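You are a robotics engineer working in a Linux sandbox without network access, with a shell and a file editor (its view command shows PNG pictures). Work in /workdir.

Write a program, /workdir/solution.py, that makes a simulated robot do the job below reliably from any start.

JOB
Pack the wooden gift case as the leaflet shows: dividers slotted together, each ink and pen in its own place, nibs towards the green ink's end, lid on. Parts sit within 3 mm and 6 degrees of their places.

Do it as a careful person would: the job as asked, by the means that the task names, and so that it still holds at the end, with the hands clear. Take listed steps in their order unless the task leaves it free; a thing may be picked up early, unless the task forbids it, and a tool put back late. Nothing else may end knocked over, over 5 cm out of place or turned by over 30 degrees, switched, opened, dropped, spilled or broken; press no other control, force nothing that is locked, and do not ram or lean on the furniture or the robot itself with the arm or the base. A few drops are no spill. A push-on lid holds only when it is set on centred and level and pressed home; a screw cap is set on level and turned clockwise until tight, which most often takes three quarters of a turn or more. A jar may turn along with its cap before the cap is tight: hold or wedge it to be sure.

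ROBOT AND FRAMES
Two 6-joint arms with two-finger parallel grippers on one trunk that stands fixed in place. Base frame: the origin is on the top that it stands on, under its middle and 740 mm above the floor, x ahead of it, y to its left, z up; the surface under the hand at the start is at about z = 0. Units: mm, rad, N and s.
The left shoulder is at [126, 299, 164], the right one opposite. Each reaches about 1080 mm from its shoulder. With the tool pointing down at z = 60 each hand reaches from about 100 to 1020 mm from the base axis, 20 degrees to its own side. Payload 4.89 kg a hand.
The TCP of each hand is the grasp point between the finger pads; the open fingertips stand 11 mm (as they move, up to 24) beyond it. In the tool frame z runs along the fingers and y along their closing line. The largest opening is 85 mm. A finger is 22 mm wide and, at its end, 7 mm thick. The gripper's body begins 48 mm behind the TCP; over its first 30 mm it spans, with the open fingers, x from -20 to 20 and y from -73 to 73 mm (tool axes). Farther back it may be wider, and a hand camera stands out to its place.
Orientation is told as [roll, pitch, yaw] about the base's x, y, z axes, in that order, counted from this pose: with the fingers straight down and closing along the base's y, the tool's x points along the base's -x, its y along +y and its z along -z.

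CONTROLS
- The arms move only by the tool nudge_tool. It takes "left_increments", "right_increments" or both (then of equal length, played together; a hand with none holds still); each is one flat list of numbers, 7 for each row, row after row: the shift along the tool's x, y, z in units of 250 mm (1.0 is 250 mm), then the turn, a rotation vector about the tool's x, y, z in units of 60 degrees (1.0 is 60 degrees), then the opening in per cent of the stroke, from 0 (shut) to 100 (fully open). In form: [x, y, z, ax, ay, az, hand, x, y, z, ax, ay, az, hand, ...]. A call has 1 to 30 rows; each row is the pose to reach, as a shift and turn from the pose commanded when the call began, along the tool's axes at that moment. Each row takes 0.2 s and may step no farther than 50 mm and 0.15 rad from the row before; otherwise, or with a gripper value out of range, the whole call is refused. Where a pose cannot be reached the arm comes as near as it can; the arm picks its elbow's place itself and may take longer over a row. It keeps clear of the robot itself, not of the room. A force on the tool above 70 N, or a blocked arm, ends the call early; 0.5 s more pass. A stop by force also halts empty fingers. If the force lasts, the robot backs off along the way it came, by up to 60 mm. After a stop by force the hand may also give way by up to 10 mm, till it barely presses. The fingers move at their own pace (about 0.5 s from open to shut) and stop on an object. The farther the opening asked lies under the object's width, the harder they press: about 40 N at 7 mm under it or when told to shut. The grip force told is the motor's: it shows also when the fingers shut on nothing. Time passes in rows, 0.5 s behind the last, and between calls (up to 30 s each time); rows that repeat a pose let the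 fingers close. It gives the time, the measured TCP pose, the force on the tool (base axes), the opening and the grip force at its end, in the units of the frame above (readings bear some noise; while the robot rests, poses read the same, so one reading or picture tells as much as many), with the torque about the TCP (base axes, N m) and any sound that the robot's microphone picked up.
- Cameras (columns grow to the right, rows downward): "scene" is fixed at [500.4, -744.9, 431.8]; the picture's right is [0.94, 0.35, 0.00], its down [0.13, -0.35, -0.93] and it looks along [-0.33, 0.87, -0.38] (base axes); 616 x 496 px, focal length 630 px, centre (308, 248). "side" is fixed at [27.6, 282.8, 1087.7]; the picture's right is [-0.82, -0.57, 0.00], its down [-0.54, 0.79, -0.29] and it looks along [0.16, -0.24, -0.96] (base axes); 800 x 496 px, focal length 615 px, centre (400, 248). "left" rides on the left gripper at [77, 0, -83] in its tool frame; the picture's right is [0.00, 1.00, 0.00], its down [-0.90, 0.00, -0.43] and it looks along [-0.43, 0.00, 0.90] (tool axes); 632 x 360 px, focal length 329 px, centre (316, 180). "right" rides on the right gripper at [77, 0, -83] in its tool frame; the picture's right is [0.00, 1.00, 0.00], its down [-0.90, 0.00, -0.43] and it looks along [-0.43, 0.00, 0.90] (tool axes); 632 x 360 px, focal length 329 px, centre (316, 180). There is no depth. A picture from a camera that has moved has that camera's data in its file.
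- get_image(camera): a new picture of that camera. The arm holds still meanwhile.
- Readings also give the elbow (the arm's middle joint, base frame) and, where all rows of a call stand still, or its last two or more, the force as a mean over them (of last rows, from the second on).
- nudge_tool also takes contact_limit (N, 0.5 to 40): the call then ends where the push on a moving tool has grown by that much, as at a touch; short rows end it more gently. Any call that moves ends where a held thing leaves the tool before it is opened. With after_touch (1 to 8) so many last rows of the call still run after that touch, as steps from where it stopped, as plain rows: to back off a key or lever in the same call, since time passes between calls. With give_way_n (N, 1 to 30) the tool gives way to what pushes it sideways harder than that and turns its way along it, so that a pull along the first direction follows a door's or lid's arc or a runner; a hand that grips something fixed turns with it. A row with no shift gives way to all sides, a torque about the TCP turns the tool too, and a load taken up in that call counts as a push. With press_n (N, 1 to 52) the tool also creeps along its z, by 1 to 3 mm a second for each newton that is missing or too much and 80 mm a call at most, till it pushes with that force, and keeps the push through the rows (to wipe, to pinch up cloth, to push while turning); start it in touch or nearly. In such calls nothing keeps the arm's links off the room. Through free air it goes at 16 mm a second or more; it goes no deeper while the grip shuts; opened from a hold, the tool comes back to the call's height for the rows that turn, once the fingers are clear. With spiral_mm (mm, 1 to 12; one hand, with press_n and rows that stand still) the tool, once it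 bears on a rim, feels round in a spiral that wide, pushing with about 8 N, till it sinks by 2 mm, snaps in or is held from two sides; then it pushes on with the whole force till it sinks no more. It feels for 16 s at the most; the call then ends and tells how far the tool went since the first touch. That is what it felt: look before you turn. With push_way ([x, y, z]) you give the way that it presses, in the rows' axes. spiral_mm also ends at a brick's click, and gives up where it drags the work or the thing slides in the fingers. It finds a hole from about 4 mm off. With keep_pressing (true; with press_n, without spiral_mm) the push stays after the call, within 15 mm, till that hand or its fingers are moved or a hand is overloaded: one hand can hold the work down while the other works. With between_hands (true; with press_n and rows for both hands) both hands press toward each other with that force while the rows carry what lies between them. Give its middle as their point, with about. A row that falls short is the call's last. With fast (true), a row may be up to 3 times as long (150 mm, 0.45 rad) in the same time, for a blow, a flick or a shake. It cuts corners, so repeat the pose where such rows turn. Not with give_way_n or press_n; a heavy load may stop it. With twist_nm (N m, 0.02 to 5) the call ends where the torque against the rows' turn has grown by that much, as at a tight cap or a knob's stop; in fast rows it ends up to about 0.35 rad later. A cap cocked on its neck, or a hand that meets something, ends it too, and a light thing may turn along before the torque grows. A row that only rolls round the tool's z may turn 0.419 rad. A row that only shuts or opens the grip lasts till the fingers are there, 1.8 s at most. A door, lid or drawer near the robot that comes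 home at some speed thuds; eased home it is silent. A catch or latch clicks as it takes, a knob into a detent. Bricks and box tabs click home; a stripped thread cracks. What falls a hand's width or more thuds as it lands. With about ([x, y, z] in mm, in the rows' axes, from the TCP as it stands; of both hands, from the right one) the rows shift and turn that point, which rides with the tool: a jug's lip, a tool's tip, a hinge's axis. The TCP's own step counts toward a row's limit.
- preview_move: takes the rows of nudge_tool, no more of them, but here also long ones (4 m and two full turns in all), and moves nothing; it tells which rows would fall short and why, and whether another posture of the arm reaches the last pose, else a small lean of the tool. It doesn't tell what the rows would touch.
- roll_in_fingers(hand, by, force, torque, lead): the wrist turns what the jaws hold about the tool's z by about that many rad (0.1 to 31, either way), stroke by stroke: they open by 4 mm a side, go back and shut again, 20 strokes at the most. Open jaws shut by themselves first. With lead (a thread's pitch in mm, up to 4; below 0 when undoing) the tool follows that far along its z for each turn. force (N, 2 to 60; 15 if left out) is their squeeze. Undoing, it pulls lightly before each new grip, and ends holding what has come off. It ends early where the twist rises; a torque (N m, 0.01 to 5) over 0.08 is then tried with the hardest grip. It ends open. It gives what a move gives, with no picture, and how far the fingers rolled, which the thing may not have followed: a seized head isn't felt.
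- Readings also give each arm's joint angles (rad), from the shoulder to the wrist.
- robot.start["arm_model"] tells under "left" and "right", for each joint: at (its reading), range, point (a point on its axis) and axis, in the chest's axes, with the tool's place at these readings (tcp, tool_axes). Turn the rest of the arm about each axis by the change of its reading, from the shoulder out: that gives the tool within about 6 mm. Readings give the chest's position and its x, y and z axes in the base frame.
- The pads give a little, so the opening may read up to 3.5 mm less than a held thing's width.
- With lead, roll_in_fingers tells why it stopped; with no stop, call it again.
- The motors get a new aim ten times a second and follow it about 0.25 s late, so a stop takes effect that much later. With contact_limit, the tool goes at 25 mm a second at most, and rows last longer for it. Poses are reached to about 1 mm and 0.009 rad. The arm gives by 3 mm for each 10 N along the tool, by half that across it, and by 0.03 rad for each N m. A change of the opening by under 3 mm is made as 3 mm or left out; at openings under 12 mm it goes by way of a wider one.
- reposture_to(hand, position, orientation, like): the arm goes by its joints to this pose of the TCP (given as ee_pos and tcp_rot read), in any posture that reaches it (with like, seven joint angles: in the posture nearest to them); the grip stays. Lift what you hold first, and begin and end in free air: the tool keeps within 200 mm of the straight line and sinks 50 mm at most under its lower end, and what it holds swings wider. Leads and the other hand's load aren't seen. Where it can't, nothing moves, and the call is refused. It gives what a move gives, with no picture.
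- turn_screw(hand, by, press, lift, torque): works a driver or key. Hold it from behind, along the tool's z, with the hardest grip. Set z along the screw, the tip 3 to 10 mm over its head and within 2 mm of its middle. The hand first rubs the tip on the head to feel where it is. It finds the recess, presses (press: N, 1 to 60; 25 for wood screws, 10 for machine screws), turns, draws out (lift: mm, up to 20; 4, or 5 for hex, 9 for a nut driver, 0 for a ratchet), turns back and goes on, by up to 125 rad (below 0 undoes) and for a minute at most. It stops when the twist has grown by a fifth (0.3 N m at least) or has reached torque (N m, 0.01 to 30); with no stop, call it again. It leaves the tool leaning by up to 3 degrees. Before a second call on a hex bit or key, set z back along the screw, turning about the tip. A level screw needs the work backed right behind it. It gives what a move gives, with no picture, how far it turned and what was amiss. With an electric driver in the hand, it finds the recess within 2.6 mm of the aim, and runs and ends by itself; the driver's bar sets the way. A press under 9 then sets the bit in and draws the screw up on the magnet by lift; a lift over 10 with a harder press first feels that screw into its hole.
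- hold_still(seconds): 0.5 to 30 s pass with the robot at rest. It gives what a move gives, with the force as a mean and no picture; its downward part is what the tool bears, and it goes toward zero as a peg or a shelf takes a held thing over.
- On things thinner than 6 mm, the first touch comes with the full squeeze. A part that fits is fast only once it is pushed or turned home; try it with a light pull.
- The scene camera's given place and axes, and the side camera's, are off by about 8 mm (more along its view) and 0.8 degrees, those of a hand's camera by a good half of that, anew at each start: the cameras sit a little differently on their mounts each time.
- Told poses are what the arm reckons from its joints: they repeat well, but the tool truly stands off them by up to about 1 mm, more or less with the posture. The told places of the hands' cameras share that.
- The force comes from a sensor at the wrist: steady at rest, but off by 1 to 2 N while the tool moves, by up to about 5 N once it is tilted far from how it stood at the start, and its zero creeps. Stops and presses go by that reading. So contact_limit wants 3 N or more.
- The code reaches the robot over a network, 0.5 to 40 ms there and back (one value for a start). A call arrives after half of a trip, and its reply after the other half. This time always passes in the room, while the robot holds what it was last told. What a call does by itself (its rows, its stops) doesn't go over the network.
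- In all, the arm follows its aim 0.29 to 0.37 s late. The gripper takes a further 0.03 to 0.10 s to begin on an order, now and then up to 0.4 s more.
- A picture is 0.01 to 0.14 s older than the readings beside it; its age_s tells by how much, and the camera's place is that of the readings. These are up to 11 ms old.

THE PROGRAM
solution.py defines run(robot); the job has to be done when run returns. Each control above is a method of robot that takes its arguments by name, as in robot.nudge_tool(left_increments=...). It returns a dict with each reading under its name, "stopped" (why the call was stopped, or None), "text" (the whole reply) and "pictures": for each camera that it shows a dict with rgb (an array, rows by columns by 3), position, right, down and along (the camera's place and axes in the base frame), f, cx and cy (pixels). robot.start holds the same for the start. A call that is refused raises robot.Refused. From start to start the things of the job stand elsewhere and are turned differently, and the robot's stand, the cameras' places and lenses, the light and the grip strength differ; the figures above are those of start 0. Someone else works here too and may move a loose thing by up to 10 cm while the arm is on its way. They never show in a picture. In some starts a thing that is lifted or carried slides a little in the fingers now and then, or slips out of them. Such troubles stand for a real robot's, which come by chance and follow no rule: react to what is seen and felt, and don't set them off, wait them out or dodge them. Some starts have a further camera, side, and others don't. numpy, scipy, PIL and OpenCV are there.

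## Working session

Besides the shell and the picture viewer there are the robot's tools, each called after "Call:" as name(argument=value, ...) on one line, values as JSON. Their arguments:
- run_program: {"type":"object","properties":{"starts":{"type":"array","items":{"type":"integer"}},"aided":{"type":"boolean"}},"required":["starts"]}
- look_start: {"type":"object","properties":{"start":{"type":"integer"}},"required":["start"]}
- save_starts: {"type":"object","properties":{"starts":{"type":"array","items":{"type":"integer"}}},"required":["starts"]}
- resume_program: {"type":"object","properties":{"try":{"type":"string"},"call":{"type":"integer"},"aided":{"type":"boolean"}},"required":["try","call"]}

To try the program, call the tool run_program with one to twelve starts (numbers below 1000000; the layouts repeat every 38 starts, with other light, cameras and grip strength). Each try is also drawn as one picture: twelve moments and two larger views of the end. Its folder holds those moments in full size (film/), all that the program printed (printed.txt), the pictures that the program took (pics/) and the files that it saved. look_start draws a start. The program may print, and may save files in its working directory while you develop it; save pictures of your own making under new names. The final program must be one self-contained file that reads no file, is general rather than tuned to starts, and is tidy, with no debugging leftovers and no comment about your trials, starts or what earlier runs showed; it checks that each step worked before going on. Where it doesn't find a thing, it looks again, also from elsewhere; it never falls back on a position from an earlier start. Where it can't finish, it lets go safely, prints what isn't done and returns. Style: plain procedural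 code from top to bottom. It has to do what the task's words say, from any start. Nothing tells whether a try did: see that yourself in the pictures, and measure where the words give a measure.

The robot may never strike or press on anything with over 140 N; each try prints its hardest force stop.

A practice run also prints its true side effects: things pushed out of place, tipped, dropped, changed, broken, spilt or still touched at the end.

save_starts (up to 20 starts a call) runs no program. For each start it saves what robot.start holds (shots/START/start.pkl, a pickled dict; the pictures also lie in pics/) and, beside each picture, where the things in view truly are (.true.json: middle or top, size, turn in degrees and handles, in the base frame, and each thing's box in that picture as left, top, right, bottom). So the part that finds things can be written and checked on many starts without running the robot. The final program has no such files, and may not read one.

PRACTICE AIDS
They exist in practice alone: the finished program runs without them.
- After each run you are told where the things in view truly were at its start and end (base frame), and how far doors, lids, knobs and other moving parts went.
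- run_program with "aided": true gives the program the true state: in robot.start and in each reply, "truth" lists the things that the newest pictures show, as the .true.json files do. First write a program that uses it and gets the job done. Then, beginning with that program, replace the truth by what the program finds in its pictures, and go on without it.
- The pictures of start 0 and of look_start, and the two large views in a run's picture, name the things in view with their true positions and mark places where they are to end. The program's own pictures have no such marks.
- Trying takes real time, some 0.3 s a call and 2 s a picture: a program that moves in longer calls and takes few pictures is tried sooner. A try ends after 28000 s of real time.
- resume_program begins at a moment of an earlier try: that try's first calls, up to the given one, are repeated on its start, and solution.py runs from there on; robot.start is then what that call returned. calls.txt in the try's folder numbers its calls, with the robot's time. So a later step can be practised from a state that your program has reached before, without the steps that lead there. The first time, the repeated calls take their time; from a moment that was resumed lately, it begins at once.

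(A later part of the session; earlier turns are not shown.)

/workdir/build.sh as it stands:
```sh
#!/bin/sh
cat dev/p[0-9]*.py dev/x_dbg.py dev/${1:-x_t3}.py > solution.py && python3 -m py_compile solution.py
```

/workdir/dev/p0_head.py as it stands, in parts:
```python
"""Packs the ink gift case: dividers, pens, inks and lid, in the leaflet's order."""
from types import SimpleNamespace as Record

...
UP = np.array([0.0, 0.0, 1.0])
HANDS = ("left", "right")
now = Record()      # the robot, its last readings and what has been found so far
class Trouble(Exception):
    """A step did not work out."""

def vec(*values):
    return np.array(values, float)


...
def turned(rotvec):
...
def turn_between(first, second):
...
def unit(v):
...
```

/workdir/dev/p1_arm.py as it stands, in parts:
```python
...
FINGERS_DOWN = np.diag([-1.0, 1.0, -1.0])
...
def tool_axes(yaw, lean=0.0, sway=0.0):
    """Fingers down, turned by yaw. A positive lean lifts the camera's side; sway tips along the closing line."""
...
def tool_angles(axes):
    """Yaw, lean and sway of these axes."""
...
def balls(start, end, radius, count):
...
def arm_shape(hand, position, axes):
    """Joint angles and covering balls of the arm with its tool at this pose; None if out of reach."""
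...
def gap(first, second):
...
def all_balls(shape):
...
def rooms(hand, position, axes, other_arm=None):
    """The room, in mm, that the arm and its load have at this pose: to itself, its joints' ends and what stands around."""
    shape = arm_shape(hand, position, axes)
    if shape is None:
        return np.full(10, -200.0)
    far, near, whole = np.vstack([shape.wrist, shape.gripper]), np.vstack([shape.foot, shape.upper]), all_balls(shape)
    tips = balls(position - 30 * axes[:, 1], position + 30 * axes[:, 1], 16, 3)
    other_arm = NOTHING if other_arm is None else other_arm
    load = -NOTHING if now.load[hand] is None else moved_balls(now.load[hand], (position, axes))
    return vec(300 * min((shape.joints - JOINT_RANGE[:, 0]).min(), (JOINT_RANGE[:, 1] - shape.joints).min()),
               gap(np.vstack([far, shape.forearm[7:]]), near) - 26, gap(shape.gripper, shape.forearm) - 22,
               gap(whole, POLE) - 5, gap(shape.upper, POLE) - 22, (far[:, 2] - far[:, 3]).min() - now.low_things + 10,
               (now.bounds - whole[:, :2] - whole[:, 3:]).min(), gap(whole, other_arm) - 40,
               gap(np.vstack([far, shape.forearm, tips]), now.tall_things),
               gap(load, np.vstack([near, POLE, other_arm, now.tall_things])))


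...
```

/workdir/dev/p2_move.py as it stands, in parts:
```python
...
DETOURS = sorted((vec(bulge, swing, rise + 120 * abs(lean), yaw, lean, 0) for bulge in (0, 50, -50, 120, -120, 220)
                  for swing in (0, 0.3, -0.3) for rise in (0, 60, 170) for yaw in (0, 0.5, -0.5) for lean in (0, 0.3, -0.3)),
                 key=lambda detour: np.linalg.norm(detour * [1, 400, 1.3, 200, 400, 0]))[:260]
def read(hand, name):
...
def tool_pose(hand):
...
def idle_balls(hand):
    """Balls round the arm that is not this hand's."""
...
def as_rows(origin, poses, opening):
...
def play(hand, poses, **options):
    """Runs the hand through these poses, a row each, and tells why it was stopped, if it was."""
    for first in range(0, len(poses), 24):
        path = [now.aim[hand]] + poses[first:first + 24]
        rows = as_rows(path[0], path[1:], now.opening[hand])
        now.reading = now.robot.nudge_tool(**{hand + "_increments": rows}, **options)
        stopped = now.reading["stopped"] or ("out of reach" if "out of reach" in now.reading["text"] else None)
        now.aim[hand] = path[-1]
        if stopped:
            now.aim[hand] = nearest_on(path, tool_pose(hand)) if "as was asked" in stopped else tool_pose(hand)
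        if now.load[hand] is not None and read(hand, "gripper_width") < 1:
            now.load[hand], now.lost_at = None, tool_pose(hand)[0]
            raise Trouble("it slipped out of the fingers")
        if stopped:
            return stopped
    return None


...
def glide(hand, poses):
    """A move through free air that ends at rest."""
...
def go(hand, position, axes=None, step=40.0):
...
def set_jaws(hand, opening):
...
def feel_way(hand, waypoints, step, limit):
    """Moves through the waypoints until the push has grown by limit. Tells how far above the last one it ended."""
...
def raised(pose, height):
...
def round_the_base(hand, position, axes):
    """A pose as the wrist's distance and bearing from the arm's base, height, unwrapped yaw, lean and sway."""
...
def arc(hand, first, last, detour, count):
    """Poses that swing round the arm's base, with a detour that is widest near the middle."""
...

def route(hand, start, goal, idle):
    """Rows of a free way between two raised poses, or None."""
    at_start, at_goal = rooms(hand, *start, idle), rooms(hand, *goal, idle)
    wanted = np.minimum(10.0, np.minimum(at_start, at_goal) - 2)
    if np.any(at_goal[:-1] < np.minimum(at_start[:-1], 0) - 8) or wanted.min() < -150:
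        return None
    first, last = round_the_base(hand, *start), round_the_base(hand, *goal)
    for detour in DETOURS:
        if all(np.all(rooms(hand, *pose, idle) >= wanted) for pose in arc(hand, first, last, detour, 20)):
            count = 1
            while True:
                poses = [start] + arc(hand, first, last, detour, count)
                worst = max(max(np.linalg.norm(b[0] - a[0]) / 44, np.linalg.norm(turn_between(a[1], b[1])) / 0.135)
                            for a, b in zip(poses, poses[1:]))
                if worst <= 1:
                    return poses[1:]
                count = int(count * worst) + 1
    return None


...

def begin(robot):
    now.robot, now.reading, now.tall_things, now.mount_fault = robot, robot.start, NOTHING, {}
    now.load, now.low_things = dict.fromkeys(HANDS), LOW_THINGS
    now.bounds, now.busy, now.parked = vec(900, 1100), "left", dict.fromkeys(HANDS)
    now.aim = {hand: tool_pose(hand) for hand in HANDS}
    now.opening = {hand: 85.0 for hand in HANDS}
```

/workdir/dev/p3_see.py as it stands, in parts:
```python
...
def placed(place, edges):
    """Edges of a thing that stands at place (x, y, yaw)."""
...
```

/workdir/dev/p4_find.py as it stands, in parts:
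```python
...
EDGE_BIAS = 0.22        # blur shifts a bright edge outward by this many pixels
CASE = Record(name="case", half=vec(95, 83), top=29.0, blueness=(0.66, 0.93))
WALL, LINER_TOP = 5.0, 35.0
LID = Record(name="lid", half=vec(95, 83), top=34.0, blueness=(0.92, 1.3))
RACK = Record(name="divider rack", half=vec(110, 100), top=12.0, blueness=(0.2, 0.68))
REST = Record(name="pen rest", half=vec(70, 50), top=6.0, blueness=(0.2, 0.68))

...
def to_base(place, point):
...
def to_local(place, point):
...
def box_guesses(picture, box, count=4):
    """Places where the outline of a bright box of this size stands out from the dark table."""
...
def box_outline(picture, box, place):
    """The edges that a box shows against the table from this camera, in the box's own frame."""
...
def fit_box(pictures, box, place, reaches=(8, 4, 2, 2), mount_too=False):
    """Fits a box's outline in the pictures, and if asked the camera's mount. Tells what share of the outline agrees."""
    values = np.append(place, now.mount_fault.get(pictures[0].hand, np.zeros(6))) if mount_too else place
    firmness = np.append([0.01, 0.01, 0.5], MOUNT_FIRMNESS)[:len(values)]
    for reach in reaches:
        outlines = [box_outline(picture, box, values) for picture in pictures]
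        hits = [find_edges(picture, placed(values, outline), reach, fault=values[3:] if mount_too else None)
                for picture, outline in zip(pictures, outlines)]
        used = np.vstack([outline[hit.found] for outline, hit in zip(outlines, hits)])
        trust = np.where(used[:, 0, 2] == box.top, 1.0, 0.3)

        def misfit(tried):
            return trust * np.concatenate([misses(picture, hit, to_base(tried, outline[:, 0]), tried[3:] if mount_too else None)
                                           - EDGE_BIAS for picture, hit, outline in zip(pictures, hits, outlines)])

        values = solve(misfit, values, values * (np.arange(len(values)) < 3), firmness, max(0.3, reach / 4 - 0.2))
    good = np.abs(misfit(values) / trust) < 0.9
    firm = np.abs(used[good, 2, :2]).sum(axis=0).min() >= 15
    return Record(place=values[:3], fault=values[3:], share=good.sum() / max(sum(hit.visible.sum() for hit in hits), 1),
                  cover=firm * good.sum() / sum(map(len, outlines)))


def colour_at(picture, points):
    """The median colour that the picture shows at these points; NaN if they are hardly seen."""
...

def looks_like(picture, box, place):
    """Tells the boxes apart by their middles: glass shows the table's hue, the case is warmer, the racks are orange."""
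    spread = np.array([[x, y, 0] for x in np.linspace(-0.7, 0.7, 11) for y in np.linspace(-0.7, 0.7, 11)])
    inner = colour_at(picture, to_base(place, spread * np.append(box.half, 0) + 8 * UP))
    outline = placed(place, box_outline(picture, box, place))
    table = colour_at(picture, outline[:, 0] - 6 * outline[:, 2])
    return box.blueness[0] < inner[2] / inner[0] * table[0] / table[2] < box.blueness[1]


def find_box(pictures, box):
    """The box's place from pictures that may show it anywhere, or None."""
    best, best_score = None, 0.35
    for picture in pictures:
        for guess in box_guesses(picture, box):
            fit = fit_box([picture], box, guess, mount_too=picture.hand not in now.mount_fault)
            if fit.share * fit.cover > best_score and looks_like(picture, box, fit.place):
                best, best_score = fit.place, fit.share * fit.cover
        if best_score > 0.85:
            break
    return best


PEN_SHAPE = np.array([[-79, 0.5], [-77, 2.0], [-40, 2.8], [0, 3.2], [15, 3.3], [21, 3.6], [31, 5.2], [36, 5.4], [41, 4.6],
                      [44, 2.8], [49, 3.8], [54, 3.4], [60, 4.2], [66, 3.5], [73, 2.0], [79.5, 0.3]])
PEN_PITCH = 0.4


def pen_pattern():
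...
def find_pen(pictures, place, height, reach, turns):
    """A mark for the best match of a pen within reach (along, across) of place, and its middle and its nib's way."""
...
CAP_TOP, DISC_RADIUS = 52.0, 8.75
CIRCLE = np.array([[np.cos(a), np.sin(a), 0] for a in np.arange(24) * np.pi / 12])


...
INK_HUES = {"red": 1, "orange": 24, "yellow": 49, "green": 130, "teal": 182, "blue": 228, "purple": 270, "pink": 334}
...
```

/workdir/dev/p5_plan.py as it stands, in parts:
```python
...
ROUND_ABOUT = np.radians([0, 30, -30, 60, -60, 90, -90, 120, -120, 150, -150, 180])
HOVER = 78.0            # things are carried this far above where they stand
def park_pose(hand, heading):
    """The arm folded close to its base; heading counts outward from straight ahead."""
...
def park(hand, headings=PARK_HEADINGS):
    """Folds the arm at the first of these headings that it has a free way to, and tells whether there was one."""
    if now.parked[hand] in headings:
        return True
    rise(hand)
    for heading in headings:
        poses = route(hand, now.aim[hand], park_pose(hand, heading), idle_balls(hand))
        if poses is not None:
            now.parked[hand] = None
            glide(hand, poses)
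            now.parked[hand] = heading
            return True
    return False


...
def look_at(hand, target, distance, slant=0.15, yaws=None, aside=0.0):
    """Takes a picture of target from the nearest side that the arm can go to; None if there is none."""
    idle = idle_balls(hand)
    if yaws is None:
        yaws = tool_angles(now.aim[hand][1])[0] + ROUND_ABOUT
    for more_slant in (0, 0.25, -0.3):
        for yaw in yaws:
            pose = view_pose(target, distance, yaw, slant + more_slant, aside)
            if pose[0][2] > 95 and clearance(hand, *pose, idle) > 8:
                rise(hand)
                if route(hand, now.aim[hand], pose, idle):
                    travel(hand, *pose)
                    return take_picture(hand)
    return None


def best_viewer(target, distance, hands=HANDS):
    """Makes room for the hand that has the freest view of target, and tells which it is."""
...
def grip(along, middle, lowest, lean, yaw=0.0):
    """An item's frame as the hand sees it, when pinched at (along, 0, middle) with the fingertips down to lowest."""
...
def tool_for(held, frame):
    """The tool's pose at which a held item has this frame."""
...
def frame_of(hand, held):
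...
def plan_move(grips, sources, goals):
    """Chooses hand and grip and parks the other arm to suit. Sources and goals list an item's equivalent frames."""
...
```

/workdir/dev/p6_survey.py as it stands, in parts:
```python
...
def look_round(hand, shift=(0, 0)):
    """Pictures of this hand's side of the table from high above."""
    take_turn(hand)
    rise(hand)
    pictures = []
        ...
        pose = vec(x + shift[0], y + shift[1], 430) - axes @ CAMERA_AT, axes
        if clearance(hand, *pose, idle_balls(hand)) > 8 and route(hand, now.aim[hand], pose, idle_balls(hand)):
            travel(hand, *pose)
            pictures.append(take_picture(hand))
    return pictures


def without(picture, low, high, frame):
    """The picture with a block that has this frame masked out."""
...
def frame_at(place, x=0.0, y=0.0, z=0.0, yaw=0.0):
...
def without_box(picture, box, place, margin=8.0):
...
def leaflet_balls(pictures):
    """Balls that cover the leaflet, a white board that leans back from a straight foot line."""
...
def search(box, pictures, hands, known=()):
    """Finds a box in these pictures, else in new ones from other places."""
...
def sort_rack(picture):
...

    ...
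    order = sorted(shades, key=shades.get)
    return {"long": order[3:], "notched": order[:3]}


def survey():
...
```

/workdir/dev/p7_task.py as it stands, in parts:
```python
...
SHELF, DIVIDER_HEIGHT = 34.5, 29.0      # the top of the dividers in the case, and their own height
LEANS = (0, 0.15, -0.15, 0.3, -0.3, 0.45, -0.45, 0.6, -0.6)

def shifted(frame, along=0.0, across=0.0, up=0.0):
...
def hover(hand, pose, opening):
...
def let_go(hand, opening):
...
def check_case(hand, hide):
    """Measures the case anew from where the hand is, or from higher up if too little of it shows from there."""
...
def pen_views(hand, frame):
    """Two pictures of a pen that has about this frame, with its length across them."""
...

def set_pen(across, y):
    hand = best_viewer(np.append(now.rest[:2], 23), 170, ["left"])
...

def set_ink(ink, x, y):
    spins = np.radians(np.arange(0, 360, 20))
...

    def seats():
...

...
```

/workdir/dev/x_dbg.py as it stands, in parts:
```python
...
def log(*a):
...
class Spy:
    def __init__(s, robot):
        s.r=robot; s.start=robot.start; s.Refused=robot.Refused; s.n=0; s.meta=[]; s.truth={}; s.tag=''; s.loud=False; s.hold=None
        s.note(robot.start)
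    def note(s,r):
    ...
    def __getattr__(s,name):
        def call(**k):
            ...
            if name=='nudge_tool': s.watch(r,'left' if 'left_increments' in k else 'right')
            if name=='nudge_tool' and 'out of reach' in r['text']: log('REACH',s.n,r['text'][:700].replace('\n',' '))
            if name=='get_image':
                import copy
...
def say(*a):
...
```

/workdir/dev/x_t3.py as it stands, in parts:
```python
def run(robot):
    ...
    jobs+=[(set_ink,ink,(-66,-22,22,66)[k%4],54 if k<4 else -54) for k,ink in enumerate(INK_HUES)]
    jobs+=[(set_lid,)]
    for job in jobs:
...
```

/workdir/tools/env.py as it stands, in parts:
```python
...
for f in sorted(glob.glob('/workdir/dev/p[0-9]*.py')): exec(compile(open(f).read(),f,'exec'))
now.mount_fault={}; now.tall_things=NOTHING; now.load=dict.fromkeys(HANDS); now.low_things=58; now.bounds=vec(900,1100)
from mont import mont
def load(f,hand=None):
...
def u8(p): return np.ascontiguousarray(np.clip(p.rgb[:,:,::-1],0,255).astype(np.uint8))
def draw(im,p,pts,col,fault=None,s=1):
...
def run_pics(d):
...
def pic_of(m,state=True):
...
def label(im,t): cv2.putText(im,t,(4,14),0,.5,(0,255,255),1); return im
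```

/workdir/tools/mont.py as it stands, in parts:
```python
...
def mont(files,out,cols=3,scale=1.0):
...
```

```bash
cd /workdir && grep -h REACH runs/015_start6/log.txt runs/015_start11/log.txt | cut -c1-700 | sed 's/right_ee.*right_elbow//' ; tail -3 runs/015_start11/calls.txt | cut -c1-420; cat > /tmp/a.py <<'E'
exec(open('tools/env.py').read())
M=run_pics('runs/015_start3'); 
for m in M: print(m.n,m.hand,np.round(m.reading[m.hand+'_ee_pos']),{k:np.round(m.state[k],2).tolist() for k in('case','rack','rest','lid','bounds') if k in m.state})
t=M[-1].state['tall_things']; print(t.min(0),t.max(0))
E
python3 /tmp/a.py | tail -5
```

```text
REACH 34 clock: 53.8 left_ee_pos: [133.3, 228.6, 186.7] left_tcp_rot: [-0.004, 0.328, 0.143] left_force: [-0.3, -1.4, 0.2] left_moment: [0.17, -0.08, -0.06] left_gripper_width: 85.2 left_gripper_force: 0.0 left_joint angles: [0.264, -0.768, 0.0, 2.4, 1.332, 1.44, 0.387] left_elbow: [-227.1, 490.0, 469.9] left hand out of reach, approached as far as the arm can: row 5 (row 5: the arm would meet the robot's body; short by 14.0 mm and 0.052 rad) right_ee_pos: [252.2, -545.3, 319.9] right_tcp_rot: [0.0, -0.002, -1.199] right_force: [-0.2, -0.1, -0.5] right_moment: [0.02, 0.01, 0.01] right_gripper_width: 85.2 right_gripper_force: 0.2 right_joint angles: [-1.203, -0.768, 0.0, 2.101, 1.335, 1.571, 
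REACH 26 clock: 41.5 left_ee_pos: [279.8, 33.4, 181.4] left_tcp_rot: [-0.002, 0.347, -2.526] left_force: [-0.6, -0.5, 0.6] left_moment: [0.05, -0.08, -0.01] left_gripper_width: 85.0 left_gripper_force: 0.0 left_joint angles: [0.937, -0.017, 0.0, 2.066, 2.053, 1.918, -1.587] left_elbow: [49.9, 422.0, 588.9] left hand out of reach, approached as far as the arm can: row 1 (row 1: the arm would meet the other arm; short by 15.0 mm and 0.105 rad) right_ee_pos: [252.0, -545.5, 320.2] right_tcp_rot: [0.0, -0.002, -1.199] right_force: [0.4, 0.5, 0.1] right_moment: [-0.06, 0.07, 0.0] right_gripper_width: 85.0 right_gripper_force: 0.1 right_joint angles: [-1.203, -0.768, 0.0, 2.101, 1.333, 1.571, -0.0
24 40.5 s nudge_tool
25 40.5 s get_image
26 41.5 s nudge_tool
16 left [379. 330. 328.] {'bounds': [900.0, 1100.0]}
18 left [408.  60. 347.] {'bounds': [900.0, 1100.0]}
20 left [262. 100. 319.] {'bounds': [900.0, 1100.0]}
22 left [309. -80. 328.] {'bounds': [900.0, 1100.0]}
[    0.     0. -5000.     0.] [    0.     0. -5000.     0.]
```

```bash
cd /workdir && cat > /tmp/a.py <<'E'
exec(open('tools/env.py').read())
R=all_balls(arm_shape('right',vec(252,-545,320),tool_axes(-1.2)))
for P,r in (((133.3, 228.6, 186.7),(-0.004, 0.328, 0.143)),((279.8, 33.4, 181.4),(-0.002, 0.347, -2.526))):
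    ax=Rotation.from_euler('xyz',r).as_matrix()@FINGERS_DOWN
    print(rooms('left',vec(*P),ax,R).round()[:8], arm_shape('left',vec(*P),ax).joints.round(2))
for s in (6,11):
    M=run_pics(f'runs/015_start{s}'); m=M[-1]; print(m.n,m.state['case'],m.state['aim']['left'][0],tool_angles(m.state['aim']['left'][1]))
M=run_pics('runs/015_start3')
pics=[pic_of(m) for m in M]
left=[p for p in pics if p.hand=='left']; right=[p for p in pics if p.hand=='right']
case=find_box(left+right,CASE); rack=find_box(left,RACK); print(case,rack)
ps=[without_box(without_box(p,RACK,rack),CASE,case) for p in right+left]
lid=find_box(ps,LID); print(lid)
t=leaflet_balls([without_box(without_box(picture, CASE, case, 20), LID, lid, 20) for picture in left]); print(t.min(0),t.max(0))
mont([u8(p) for p in left],'/tmp/m.png',2)
E
python3 /tmp/a.py
```

```text
[138.  34.  59. 174. 157. 173. 569. 216.] [ 0.26 -0.77  2.4   1.33  1.7   0.39]
[238. 109.  54. 151. 214. 168. 565.   9.] [ 0.94 -0.02  2.07  2.05  1.22 -1.59]
33 [127.85039256 170.86499073   1.84364985] [ 77.35352297  92.46667238 222.21095992] [-0.30498088  0.1464      0.00044527]
25 [ 3.34769524e+02 -9.83884105e+00  2.65373147e-01] [278.29692428  35.48976428 183.45892542] [-2.50146801e+00  3.46999652e-01 -2.82119091e-04]
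[ 5.91156656e+02 -6.21534824e+02  1.28558582e-03] [322.07122489 349.35328464   1.57189287]
[ 473.09996705 -241.76836332    0.97840888]
[588. -74.   0.  25.] [738. 346. 235.  25.]
```

View /tmp/m.png

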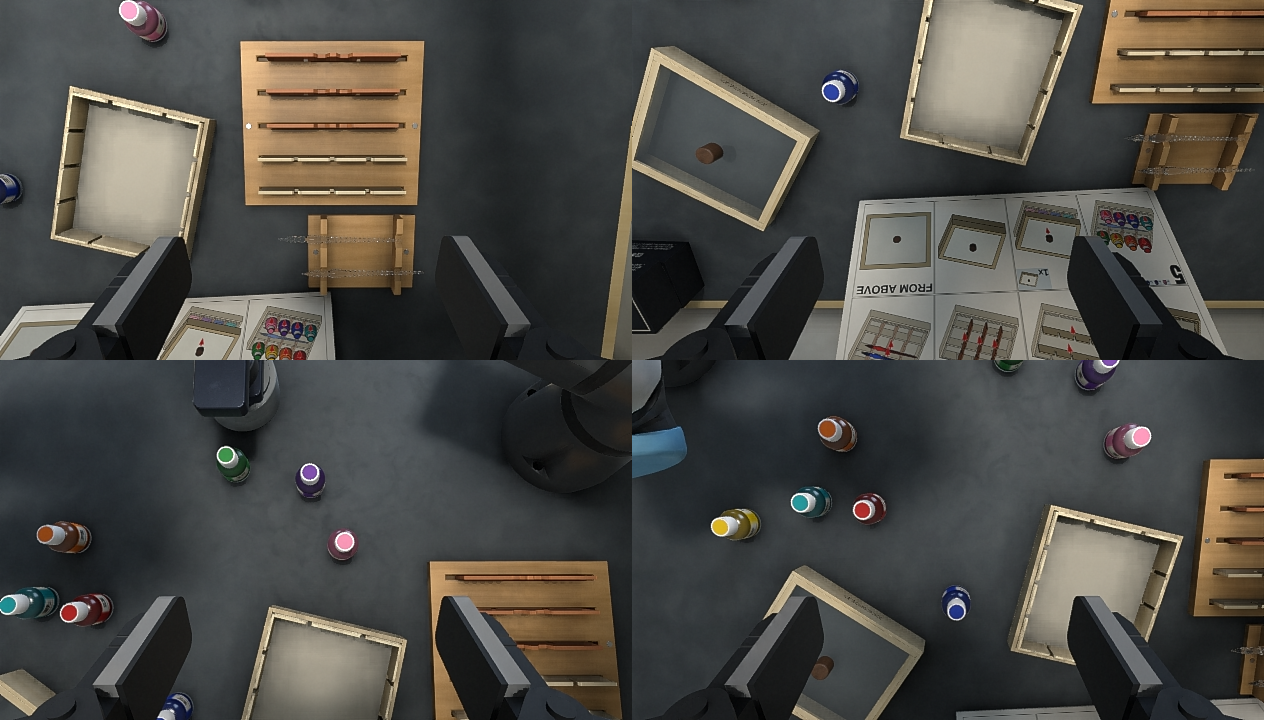

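```bash
cd /workdir && grep -n "preview" dev/*.py | cut -c1-220 | head -5; grep -rh -m2 -i "preview" runs/*/printed.txt 2>/dev/null | cut -c1-400 | head -4; cat > /tmp/b.py <<'E'
exec(open('tools/env.py').read())
from multiprocessing import Pool
def feats(picture,box,place):
    spread = np.array([[x, y, 0] for x in np.linspace(-0.7, 0.7, 11) for y in np.linspace(-0.7, 0.7, 11)])
    inner = colour_at(picture, to_base(place, spread * np.append(box.half, 0) + 8 * UP))
    outline = placed(place, box_outline(picture, box, place))
    table = colour_at(picture, outline[:, 0] - 6 * outline[:, 2])
    knob=colour_at(picture,to_base(place,5*CIRCLE+44*UP))
    return inner[2]/inner[0]*table[0]/table[2], inner.mean()/table.mean(), knob[2]/knob[0]*inner[0]/inner[2]
def one(d):
    M=run_pics(d)[:9]; out=[]
    T={}
    for m in M:
        for k in m.truth: T[k['name']]=k
    for m in M:
        if m.state.get('case') is not None: break
        p=pic_of(m)
        for g in box_guesses(p,CASE):
            f=fit_box([p],CASE,g,mount_too=True)
            if f.share*f.cover>0.35:
                out.append((d[5:],np.hypot(*(f.place[:2]-T['wooden gift case']['centre'][:2]))<25,f.place[:2],f.share*f.cover,*feats(p,CASE,f.place)))
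    return out
ds=sorted(glob.glob('runs/015_*')+glob.glob('runs/012_*'))
R=sum(Pool(2).map(one,ds),[]); pickle.dump(R,open('/tmp/R.pk','wb'))
A=np.array([r[3:] for r in R if r[1]]); print('case',len(A),np.nanmin(A,0).round(2),np.nanmax(A,0).round(2),np.isnan(A).sum(0))
L=[r for r in R if not r[1] and r[6]<0.7]; A=np.array([r[3:] for r in L]); print('knobbed',len(A),A.min(0).round(2),A.max(0).round(2))
for r in R:
    if not r[1] and not r[6]<0.7: print(r[0],r[2].round(),np.round(r[3:],2))
E
python3 /tmp/b.py | tail -40
```

```text
015_start2 [288. 354.] [0.55 0.58 2.41 0.99]
015_start2 [381. 361.] [0.36 0.68 2.5  1.88]
015_start2 [259. 327.] [0.47 0.51 1.85 1.01]
015_start2 [279. 127.] [0.41 0.91 2.17 0.99]
015_start2 [327. 128.] [0.48 0.87 2.85 1.  ]
015_start3 [643.  32.] [0.48 0.89 4.   1.  ]
015_start3 [ 591. -622.] [0.93 0.81 2.92 1.14]
015_start3 [ 478. -233.] [0.89 1.02 1.6   nan]
015_start3 [ 483. -247.] [0.51 1.02 1.4   nan]
015_start3 [379. 126.] [0.49 0.96 2.52 1.  ]
015_start3 [ 492. -238.] [0.48 0.99 1.81 0.99]
015_start3 [323. 370.] [0.54 0.61 2.18 0.8 ]
015_start3 [336. 342.] [0.54 0.6  2.   1.01]
015_start3 [449. 364.] [0.42 0.59 1.64 1.03]
015_start3 [319. 329.] [0.41 0.46 2.12  nan]
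015_start3 [ 476. -234.] [0.61 0.98 1.82  nan]
015_start3 [382. 126.] [0.49 0.86 2.45 1.01]
015_start6 [327. 373.] [0.54 0.6  1.98 0.89]
015_start6 [340. 403.] [0.56 0.71 2.52 1.03]
015_start6 [328. 414.] [0.54 0.52 2.54 0.88]
015_start6 [ 466. -249.] [0.79 1.12 1.6   nan]
015_start8 [ 433. -242.] [0.41 1.12 1.31  nan]
015_start8 [329. 289.] [0.38 0.75 2.56  nan]
015_start8 [317. 277.] [0.48 0.73 2.46  nan]
015_start8 [329. 281.] [0.54 0.64 2.07 0.99]
015_start8 [340. 293.] [0.54 0.64 2.03 1.  ]
015_start8 [454. 316.] [0.38 0.55 1.65 1.  ]
015_start8 [429. 323.] [0.35 0.88 1.42 1.81]
015_start8 [311. 286.] [0.43 0.47 1.67  nan]
015_start8 [324. 277.] [0.37 0.47 1.96  nan]
015_start8 [326. 278.] [0.57 0.48 2.02 0.81]
015_start9 [335. 287.] [0.43 0.47 2.2   nan]
015_start9 [323. 276.] [0.46 0.5  2.25  nan]
015_start9 [324. 324.] [0.54 0.55 2.09 0.97]
015_start9 [335. 295.] [0.58 0.57 1.92 1.01]
015_start9 [450. 295.] [0.37 0.59 1.58 0.87]
015_start9 [309. 288.] [0.43 0.47 1.74  nan]
015_start9 [322. 277.] [0.37 0.51 1.96  nan]
015_start9 [337. 292.] [0.5  0.48 1.91 0.95]
015_start9 [326. 281.] [0.58 0.44 1.91 0.84]
```

```bash
cd /workdir && cat > /tmp/a.py <<'E'
exec(open('tools/env.py').read())
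R=pickle.load(open('/tmp/R.pk','rb'))
A=np.array([r[3:] for r in R if r[1] and r[3]>0.7]); print('case',len(A),np.nanmin(A,0).round(2),np.nanmax(A,0).round(2),np.isnan(A).sum(0))
L=[r for r in R if not r[1] and r[6]<0.7]; A=np.array([r[3:] for r in L]); print('knobbed',len(A),A.min(0).round(2),A.max(0).round(2))
for r in R:
    if not r[1] and r[3]>0.62 and not r[6]<0.7 and not np.isnan(r[6]): print(r[0],r[2].round(),np.round(r[3:],2))
for d in sorted(set(r[0] for r in R)):
    print(d,[round(float(r[3]),2) for r in sorted((r for r in R if r[0]==d and r[1]),key=lambda r:-r[3])[:3]],[round(float(r[3]),2) for r in sorted((r for r in R if r[0]==d and not r[1] and r[6]<0.7),key=lambda r:-r[3])[:3]],end='; ')
M=run_pics('runs/015_start3'); ims=[]
for m in M[:4]:
    p=pic_of(m); im=u8(p); pl=vec(591,-621.5,0); draw(im,p,placed(pl,box_outline(p,CASE,pl))[:,0],(0,0,255)); ims.append(im)
mont(ims[:2],'/tmp/m.png',2)
E
python3 /tmp/a.py
```

```text
case 34 [0.71 0.8  2.1  0.99] [1.   1.03 4.31 1.02] [0 0 0 1]
knobbed 58 [0.37 0.8  0.68 0.49] [1.   1.47 2.88 0.68]
015_start0 [259. 337.] [0.69 0.5  1.95 0.99]
015_start1 [340. 113.] [0.93 0.55 2.3  0.94]
015_start10 [323. 176.] [0.9  0.61 2.65 0.87]
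015_start10 [312. 188.] [0.7  0.58 1.94 0.95]
015_start10 [305. 187.] [0.65 0.52 1.96 0.98]
015_start10 [331. 190.] [0.77 0.49 2.11 0.95]
015_start11 [328. 181.] [0.84 0.53 2.07 0.85]
015_start11 [339. 192.] [0.72 0.84 1.32 0.97]
015_start3 [ 591. -622.] [0.93 0.81 2.92 1.14]
012_start2 [0.89, 0.88, 0.86] [0.89, 0.88, 0.64]; 012_start4 [0.95, 0.82, 0.71] [0.66, 0.42]; 012_start5 [1.0, 0.78, 0.44] [1.0, 0.85, 0.77]; 012_start6 [1.0, 0.63, 0.58] [0.87, 0.75, 0.56]; 012_start7 [0.91, 0.66, 0.66] [0.93, 0.87, 0.62]; 012_start8 [0.92, 0.71, 0.62] [0.76, 0.67, 0.53]; 015_start0 [1.0, 0.95, 0.8] [0.99, 0.86, 0.82]; 015_start1 [1.0, 1.0, 0.6] [1.0, 0.75]; 015_start10 [1.0, 0.96, 0.52] [1.0, 0.91]; 015_start11 [0.9, 0.85, 0.58] [1.0, 0.61]; 015_start12 [0.98, 0.71, 0.7] [0.92, 0.82, 0.74]; 015_start13 [0.88, 0.63, 0.59] [1.0, 0.92, 0.46]; 015_start14 [0.74, 0.72, 0.69] [0.9, 0.65, 0.46]; 015_start2 [0.9, 0.88, 0.86] [0.89, 0.85, 0.64]; 015_start3 [0.74, 0.68, 0.5] [0.83, 0.61, 0.59]; 015_start6 [1.0, 0.62, 0.57] [0.87, 0.77, 0.56]; 015_start8 [0.92, 0.64, 0.59] [0.82, 0.68, 0.54]; 015_start9 [1.0, 0.73, 0.5] [1.0, 0.93]; 
```

View /tmp/m.png

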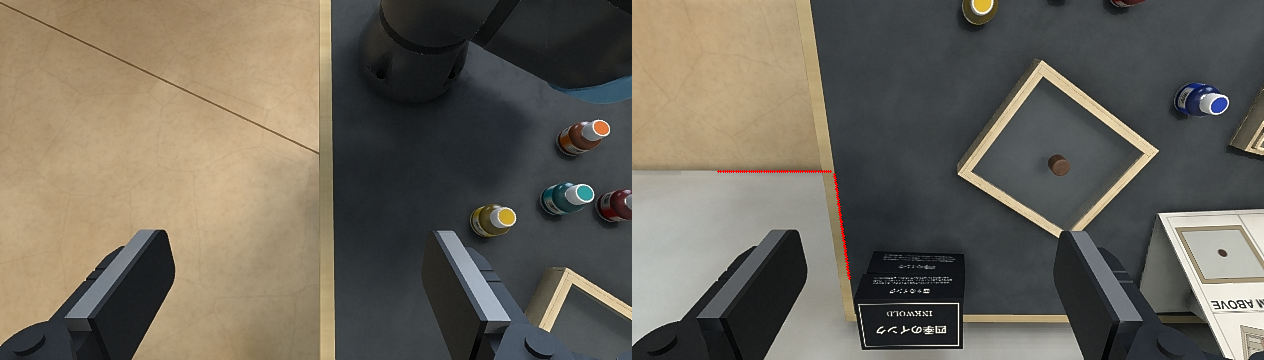

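```bash
cd /workdir && cat > /tmp/a.py <<'E'
exec(open('tools/env.py').read())
ims=[]
for d in ('015_start9','010_start10'):
    M=run_pics('runs/'+d); m=M[-1]; ims.append(label(u8(pic_of(m)),d+' '+str(m.n)+m.tag))
    print([ (k['name'],k['centre'],k['tilt'],k['yaw']) for k in m.truth if 'divider' in k['name'] and k['tilt']>3])
print([k for k in m.truth if 'divider' in k['name']][0])
mont(ims,'/tmp/m.png',2)
E
python3 /tmp/a.py; tail -4 runs/010_start10/log.txt | cut -c1-200
```

```text
[('notched divider', [213.0, 300.0, 8.0], 117, -90.0)]
[]
{'name': 'long divider', 'centre': [271.0, 9.0, 20.0], 'size': [179.0, 4.0, 29.0], 'yaw': 173.0, 'tilt': 0, 'foot_top_z': [5.0, 34.0]}tail: cannot open 'runs/010_start10/log.txt' for reading: No such file or directory
```

View /tmp/m.png

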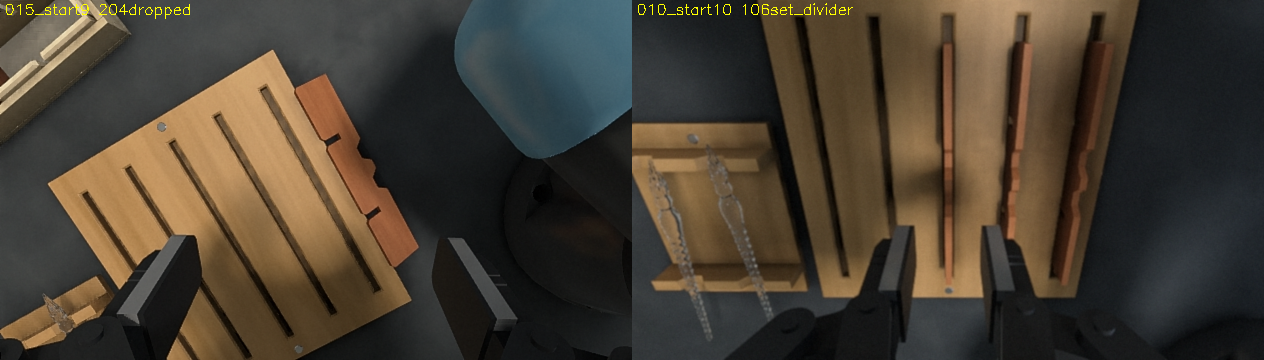

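```bash
cd /workdir && python3 - <<'E'
def sub(f,a,b,new):
    s=open(f).read(); i=s.index(a); j=s.index(b,i) if b else len(s); open(f,'w').write(s[:i]+new+s[j:])
def rep(f,a,b):
    s=open(f).read(); assert s.count(a)==1,(f,a,s.count(a)); open(f,'w').write(s.replace(a,b))
rep('dev/p0_head.py','from types import','import re\nfrom types import')
rep('dev/p0_head.py','''def vec(''','''class Slipped(Trouble):
    """What the hand held has fallen."""


def vec(''')
f='dev/p1_arm.py'
rep(f,'np.full(10, -200.0)','np.full(11, -200.0)')
rep(f,'gap(whole, other_arm) - 40,','gap(whole, other_arm) - 55,')
rep(f,'''               gap(np.vstack([far, shape.forearm, tips]), now.tall_things),
''','''               gap(np.vstack([far, shape.forearm, tips]), now.tall_things),
               min([200] + [400 * np.linalg.norm(shape.joints - joints) - 70 for joints in now.refused[hand]]),
''')
f='dev/p2_move.py'
rep(f,'raise Trouble("it slipped out of the fingers")','raise Slipped("it slipped out of the fingers")')
rep(f,'''        if stopped:
            now.aim[hand] = nearest_on''','''        if stopped == "out of reach":
            now.refused[hand].append(arm_shape(hand, *tool_pose(hand)).joints)
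        if stopped:
            now.aim[hand] = nearest_on''')
sub(f,'def route(','def begin(','''def reachable(hand, poses):
    """Asks the robot whether it can pass through these poses, and remembers the first one that it cannot."""
    poses = poses[::-(len(poses) // 30 + 1)][::-1]
    rows = as_rows(now.aim[hand], poses, now.opening[hand])
    short = re.search(r"row (\\d+):", now.robot.preview_move(**{hand + "_increments": rows})["text"])
    if short:
        now.refused[hand].append(arm_shape(hand, *poses[int(short.group(1)) - 1]).joints)
    return not short


def route(hand, goal, idle):
    """Rows of a free way to a raised pose, or None."""
    start = now.aim[hand]
    first, last = round_the_base(hand, *start), round_the_base(hand, *goal)
    at_start, at_goal = rooms(hand, *start, idle), rooms(hand, *goal, idle)
    for detour in DETOURS:
        wanted = np.minimum(10.0, np.minimum(at_start, at_goal) - 2)
        if np.any(at_goal[:-1] < np.minimum(at_start[:-1], 0) - 8):
            break
        if all(np.all(rooms(hand, *pose, idle) >= wanted) for pose in arc(hand, first, last, detour, 20)):
            count, worst = 0, 2
            while worst > 1:
                count = int(count * worst) + 1
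                poses = [start] + arc(hand, first, last, detour, count)
                worst = max(max(np.linalg.norm(b[0] - a[0]) / 44, np.linalg.norm(turn_between(a[1], b[1])) / 0.135)
                            for a, b in zip(poses, poses[1:]))
            if reachable(hand, poses[1:]):
                return poses[1:]
            at_goal = rooms(hand, *goal, idle)
    return None


def try_travel(hand, position, axes):
    poses = None if arm_shape(hand, position, axes) is None else route(hand, (position, axes), idle_balls(hand))
    if poses is not None:
        now.parked[hand] = None
        glide(hand, poses)
    return poses is not None


def travel(hand, position, axes):
    if not try_travel(hand, position, axes):
        raise Trouble(f"no free way for the {hand} arm")


''')
rep(f,'    now.aim = {','    now.refused = {hand: [] for hand in HANDS}\n    now.aim = {')
f='dev/p5_plan.py'
rep(f,'''        poses = route(hand, now.aim[hand], park_pose(hand, heading), idle_balls(hand))
        if poses is not None:
            now.parked[hand] = None
            glide(hand, poses)
''','''        if try_travel(hand, *park_pose(hand, heading)):
''')
rep(f,'''                if route(hand, now.aim[hand], pose, idle):
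                    travel(hand, *pose)
''','''                if try_travel(hand, *pose):
''')
f='dev/p6_survey.py'
rep(f,''' and route(hand, now.aim[hand], pose, idle_balls(hand)):
            travel(hand, *pose)
''',''' and try_travel(hand, *pose):
''')
f='dev/p4_find.py'
rep(f,'top=29.0, blueness=(0.66, 0.93))','top=29.0, blueness=(0.7, 1.2), knob=(0.9, 1.1))')
rep(f,'top=34.0, blueness=(0.92, 1.3))','top=34.0, blueness=(0.75, 1.6), knob=(0.3, 0.78))')
rep(f,'top=12.0, blueness=(0.2, 0.68))','top=12.0, blueness=(0.2, 0.68), knob=(0, 9))')
rep(f,'top=6.0, blueness=(0.2, 0.68))','top=6.0, blueness=(0.2, 0.68), knob=(0, 9))')
rep(f,'cover=firm * good.sum() / sum(map(len, outlines)))','cover=firm * good.sum() / (len(pictures) * 4 * (box.half.sum() - 6) / 3))')
sub(f,'def looks_like(','PEN_SHAPE =','''def looks_like(picture, box, place):
    """Tells the boxes apart: the racks are more orange than the table, and the lid has a brown knob in its middle."""
    spread = np.array([[x, y, 0] for x in np.linspace(-0.7, 0.7, 11) for y in np.linspace(-0.7, 0.7, 11)])
    outline = placed(place, box_outline(picture, box, place))
    inner, table, knob = (np.divide(*colour_at(picture, points)[[2, 0]] + 1) for points in (
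        to_base(place, spread * np.append(box.half, 0) + 8 * UP), outline[:, 0] - 6 * outline[:, 2],
        to_base(place, 5 * CIRCLE + (box.top + 10) * UP)))
    return box.blueness[0] < inner / table < box.blueness[1] and box.knob[0] < knob / inner < box.knob[1]


def find_box(pictures, box):
    """The box's place from pictures that may show it anywhere, or None. Sightings that agree support each other."""
    sightings, best = [], (0.5, None)
    for picture in pictures:
        fits = [fit_box([picture], box, guess, mount_too=picture.hand not in now.mount_fault)
                for guess in box_guesses(picture, box)]
        sightings += [(fit.share * fit.cover, fit.place, picture) for fit in fits
                      if fit.share * fit.cover > 0.35 and looks_like(picture, box, fit.place)]
        for score, place, seen_in in sightings:
            support = [other[0] for other in sightings if np.hypot(*(other[1] - place)[:2]) < 20 and other[2] is not seen_in]
            best = max(best, (score + 0.5 * max(support, default=0), place), key=lambda found: found[0])
        if best[0] > 1.15:
            break
    return best[1]


''')
rep(f,"CIRCLE = np.array([[np.cos(a), np.sin(a), 0] for a in np.arange(24) * np.pi / 12])\n","")
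rep('dev/p0_head.py','HANDS = (',"CIRCLE = np.array([[np.cos(a), np.sin(a), 0] for a in np.arange(24) * np.pi / 12])\nHANDS = (")
rep('dev/x_dbg.py',"            s.n+=1\n","            s.n+=name!='preview_move' or s.count_previews\n")
rep('dev/x_dbg.py',"s.hold=None\n        s.note","s.hold=None; s.count_previews=True; s.pv=0\n        s.note")
rep('dev/x_dbg.py',"            if name=='get_image':","            if name=='preview_move' and (s.pv<1 or 'row ' in r['text'] and 'short' in r['text']): s.pv+=1; log('PREVIEW',s.n,r['text'][:400].replace('\\n',' '))\n            if name=='get_image':")
rep('dev/x_dbg.py',"r['text'][:700].replace","r['text'][r['text'].index('out of reach'):][:200].replace")
rep('tools/env.py',"now.mount_fault={};","now.refused={h:[] for h in HANDS}; now.mount_fault={};")
E
cat > /tmp/b.py <<'E'
exec(open('tools/env.py').read())
from multiprocessing import Pool
import time
def one(d):
    M=run_pics(d)[:9]; T={}
    for m in M:
        for k in m.truth: T[k['name']]=k
    t=time.time()
    pics=[pic_of(m) for m in M if m.state.get('case') is None]
    left=[p for p in pics if p.hand=='left']; right=[p for p in pics if p.hand=='right']
    case=find_box(left+right,CASE); rack=find_box(left,RACK)
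    if case is None or rack is None: return d,case,rack
    ps=lambda L:[without_box(without_box(p,RACK,rack),CASE,case) for p in L]
    lid=find_box(ps(right+left),LID); rest=find_box(ps(left),REST)
    return d[5:],(case[:2]-T['wooden gift case']['centre'][:2]).round().tolist(),rack.round(1).tolist(),None if rest is None else (rest-rack).round().tolist(),None if lid is None else lid.round().tolist(),round(time.time()-t)
for r in Pool(2).map(one,sorted(glob.glob('runs/015_*')+glob.glob('runs/012_start[457]'))): print(*r)
E
python3 /tmp/b.py
```

```text
012_start4 [0.0, 3.0] [324.9, 301.2, 1.6] [169.0, 40.0, -0.0] [495.0, -241.0, 1.0] 6
012_start5 [-2.0, -1.0] [323.7, 349.8, 1.6] [169.0, 37.0, 0.0] [428.0, -213.0, 1.0] 4
012_start7 [-2.0, -4.0] [325.2, 399.1, 1.6] [167.0, 39.0, -0.0] [482.0, -200.0, 1.0] 6
015_start0 [-2.0, -1.0] [273.3, 348.7, 1.6] [167.0, 42.0, 0.0] [388.0, -154.0, 2.0] 4
015_start1 [3.0, -4.0] [326.8, 102.0, 1.6] None [441.0, -402.0, 2.0] 6
015_start10 [-2.0, 1.0] [323.2, 203.2, 1.6] [167.0, 43.0, 0.0] [454.0, -438.0, 0.0] 4
015_start11 [6.0, 5.0] [333.0, 205.1, 1.6] [165.0, 42.0, -0.0] [488.0, -453.0, 0.0] 4
015_start12 [2.0, -11.0] [324.2, 394.1, 1.6] [167.0, 42.0, 0.0] [391.0, -320.0, 1.0] 7
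015_start13 [-3.0, -7.0] [322.1, 291.9, 1.6] [169.0, 40.0, -0.0] [452.0, -380.0, 0.0] 4
015_start14 [2.0, 2.0] [326.2, 402.4, 1.6] [171.0, 43.0, -0.0] [511.0, -248.0, 2.0] 8
015_start2 [-3.0, -4.0] [273.5, 345.4, 1.6] [167.0, 40.0, 0.0] [331.0, -190.0, 0.0] 4
015_start3 [-3.0, -0.0] [322.1, 349.4, 1.6] [165.0, 53.0, -0.0] [473.0, -242.0, 1.0] 7
015_start6 [2.0, -5.0] [327.6, 398.4, 1.6] [169.0, 38.0, -0.0] [466.0, -251.0, -0.0] 7
015_start8 [5.0, 0.0] [328.3, 302.0, 1.6] [168.0, 39.0, -0.0] [437.0, -248.0, 2.0] 6
015_start9 [-3.0, 2.0] [321.6, 302.6, 1.6] [172.0, 49.0, -0.0] [492.0, -358.0, 0.0] 4
```

```bash
cd /workdir && sed -i 's/sightings, best = \[\], (0.5, None)/sightings, best = [], (0.35, None)/' dev/p4_find.py && python3 - <<'E'
def sub(f,a,b,new):
    s=open(f).read(); i=s.index(a); j=s.index(b,i) if b else len(s); open(f,'w').write(s[:i]+new+s[j:])
def rep(f,a,b):
    s=open(f).read(); assert s.count(a)==1,(f,a,s.count(a)); open(f,'w').write(s.replace(a,b))
rep('dev/p6_survey.py','return {"long": order[3:], "notched": order[:3]}','return {"long": sorted(order[3:]), "notched": sorted(order[:3])}')
f='dev/p7_task.py'
sub(f,'def set_pen(','def set_ink(','''def pen_seat(y):
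    return frame_at(now.case, -0.5, y, PEN_HEIGHT)


def straighten_pen(hand, held, found, seat):
    """Pinches a pen in the case with the very fingertips, which clear the dividers, and slides it to its place."""
    feel_way(hand, [tool_for(held, found)], 1.5, 4)
    set_jaws(hand, 0)
    position, axes = tool_for(held, seat)
    go(hand, vec(position[0], position[1], now.aim[hand][0][2]), axes, step=1.5)
    let_go(hand, PEN_OPENING)


def check_pens(places):
    """Measures the pens in the case and moves those that have rolled or slid to the middle of their notches."""
    for _ in range(4):
        hand = best_viewer(pen_seat(0)[0], 170)
        now.opening[hand] = 85
        pictures = pen_views(hand, pen_seat(0))
        now.case = fit_box(pictures, CASE, now.case, (14, 6, 3, 2)).place
        found = {y: find_pen(pictures, np.append(pen_seat(y)[0][:2], now.case[2]), PEN_HEIGHT, vec(10, 5),
                             np.radians(np.arange(-4, 4.1, 0.5))) for y in places}
        say("pens", [(round(float(mark), 3), to_local(now.case, np.append(place[:2], 0))[:2].round(1).tolist()) for mark, place in found.values()], [to_local(now.case, np.array(k["centre"])).round(1).tolist() for k in now.robot.last if "gift pen" in k["name"]])
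        if min(mark for mark, _ in found.values()) < PEN_MARK:
            raise Trouble("a pen is not seen in its notches")
        off = [y for y, (_, place) in found.items() if np.hypot(*(place - pen_seat(y)[0])[:2]) > 1.5]
        if not off:
            return
        for y in off:
            frame = np.append(found[y][1][:2], PEN_HEIGHT), pen_seat(y)[1]
            along = -22 - to_local(now.case, frame[0])[0] / 2
            plan = plan_move([(10 * abs(lean), grip(along, 0, -2, lean, yaw)) for lean in LEANS[:3] for yaw in (0, np.pi)],
                             [frame], [pen_seat(y)])
            hover(plan.hand, tool_for(plan.held, frame), PEN_OPENING)
            go(plan.hand, *raised(tool_for(plan.held, frame), 14))
            straighten_pen(plan.hand, plan.held, frame, pen_seat(y))
    raise Trouble("a pen does not stay in the middle of its notches")


def set_pen(across, y):
    hand = best_viewer(np.append(now.rest[:2], 23), 170, ["left"])
    middle = frame_at(now.rest, 0, across, 23)
    now.opening[hand] = 85
    pictures = pen_views(hand, middle)
    marks = [find_pen(pictures, vec(*middle[0][:2], now.rest[2] + turn), 23, vec(45, 9), np.radians(np.arange(-9, 9.1, 0.5))) for turn in (0, np.pi)]
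    mark, place = max(marks, key=lambda found: found[0])
    say("pen", marks[0][0], marks[1][0], place)
    source = frame_at(place, z=23)
    grips = [(10 * abs(lean) + cost, grip(along, 0, -13, lean, yaw)) for lean in LEANS[:3] for yaw in (0, np.pi)
             for cost, along in ((0, -17), (3, 15.5)) if abs(to_local(now.rest, shifted(source, along)[0])[0]) < 29]
    inward = y - 1.8 * np.sign(y)       # there the fingers can open beside the long divider
    plan = plan_move(grips, [source], [pen_seat(y)])
    hand = plan.hand
    hover(hand, tool_for(plan.held, source), 24)
    held = pick_up(plan, source, 7, balls(vec(-75, 0, 0), vec(75, 0, 0), 6, 12))
    travel(hand, *raised(tool_for(held, pen_seat(inward)), HOVER))
    check_case(hand, lambda picture: without(picture, vec(-84, -8, -15), vec(84, 8, 7), frame_of(hand, held)))
    pose = tool_for(held, pen_seat(inward))
    go(hand, *raised(pose, 22))
    short = feel_way(hand, [raised(pose, -2.5)], 1.2, 3.5) - 2.5
    say("short", short, read(hand, "gripper_width"))
    now.load[hand] = None
    set_jaws(hand, PEN_OPENING)
    held = held[0] - 11 * held[1][:, 2], held[1]
    go(hand, *raised(tool_for(held, pen_seat(inward)), 1.5), step=4)
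    straighten_pen(hand, held, pen_seat(inward), pen_seat(y))
    check_pens([12.5, -12.5][:1 + (y < 0)])


''')
rep(f,'LEANS = (','PEN_HEIGHT, PEN_OPENING, PEN_MARK = 30.2, 12.4, 0.06\nLEANS = (')
rep('dev/x_t3.py',"    jobs+=[(set_lid,)]","    jobs+=[(check_pens,[12.5,-12.5]),(set_lid,)]")
E
cat > dev/x_d.py <<'E'
_pick=pick_up
rng=np.random.default_rng()
def pick_up(plan,frame,width,shape):
    held=_pick(plan,frame,width,shape); hand=plan.hand; P,R=now.aim[hand]; now.load[hand]=None
    if now.carry:
        d=unit(np.append(now.case[:2]-P[:2],0)); poses=[(P+d*35*k,R) for k in (1,2,3)]
        rows=as_rows((P,R),poses[:1],0)+as_rows((P,R),poses[1:],width+20); now.reading=now.robot.nudge_tool(**{hand+'_increments':rows}); now.aim[hand]=poses[-1]
    else:
        go(hand,P+np.append(rng.normal(0,1.5,2),-rng.uniform(0,20)),R@turned(rng.normal(0,0.02,3)))
    set_jaws(hand,width+20); now.lost_at=P
    raise Slipped('slipped')
def run(robot):
    robot=Spy(robot); begin(robot); survey()
    jobs=[(set_divider,'long',s,0,y,0) for s,y in zip(now.slots['long'],(32,-32))]
    jobs+=[(set_divider,'notched',s,x,0,np.pi/2) for s,x in zip(now.slots['notched'],(0,44,-44))]
    near=np.sign(to_local(now.rest,np.append(now.rack[:2],0))[1])
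    jobs=[(set_pen,22*near,12.5),(set_pen,-22*near,-12.5)]+jobs
    jobs+=[(set_ink,ink,(-66,-22,22,66)[k%4],54 if k<4 else -54) for k,ink in enumerate(INK_HUES) if k<4]+[(set_lid,)]
    for k,job in enumerate(jobs):
        now.carry=job[0] is set_ink and k%2
        try: robot.tag=job[0].__name__; job[0](*job[1:])
        except Slipped:
            hand=now.busy; set_jaws(hand,85); robot.tag=f'dropped {job[0].__name__} {job[1:3]}'; yaw=tool_angles(now.aim[hand][1])[0]
            for turn,sl in ((0,0.05),(1.5,0.4),(-1.5,0.4)): look_at(hand,now.lost_at*[1,1,0]+[0,0,12],260,sl,yaw+turn+ROUND_ABOUT)
            key={set_pen:'pen',set_divider:'divider',set_ink:str(job[1:2])[2:-3]+' ink',set_lid:'lid'}[job[0]]
            c=[t for t in robot.last if key in t['name']]
            if c:
                t=min(c,key=lambda t:np.hypot(*(np.array(t['centre'])-now.lost_at)[:2])-(100 if key=='divider' and t['tilt']>3 else 0))
                say('DROP',t['name'],'carry' if now.carry else '',np.round(np.array(t['centre'])-now.lost_at*[1,1,0]),t['tilt'],t['yaw'],t['foot_top_z'])
        except Trouble as t: say('TROUBLE',job[0].__name__,t)
E
./build.sh x_d
```

```text
(no output)
```

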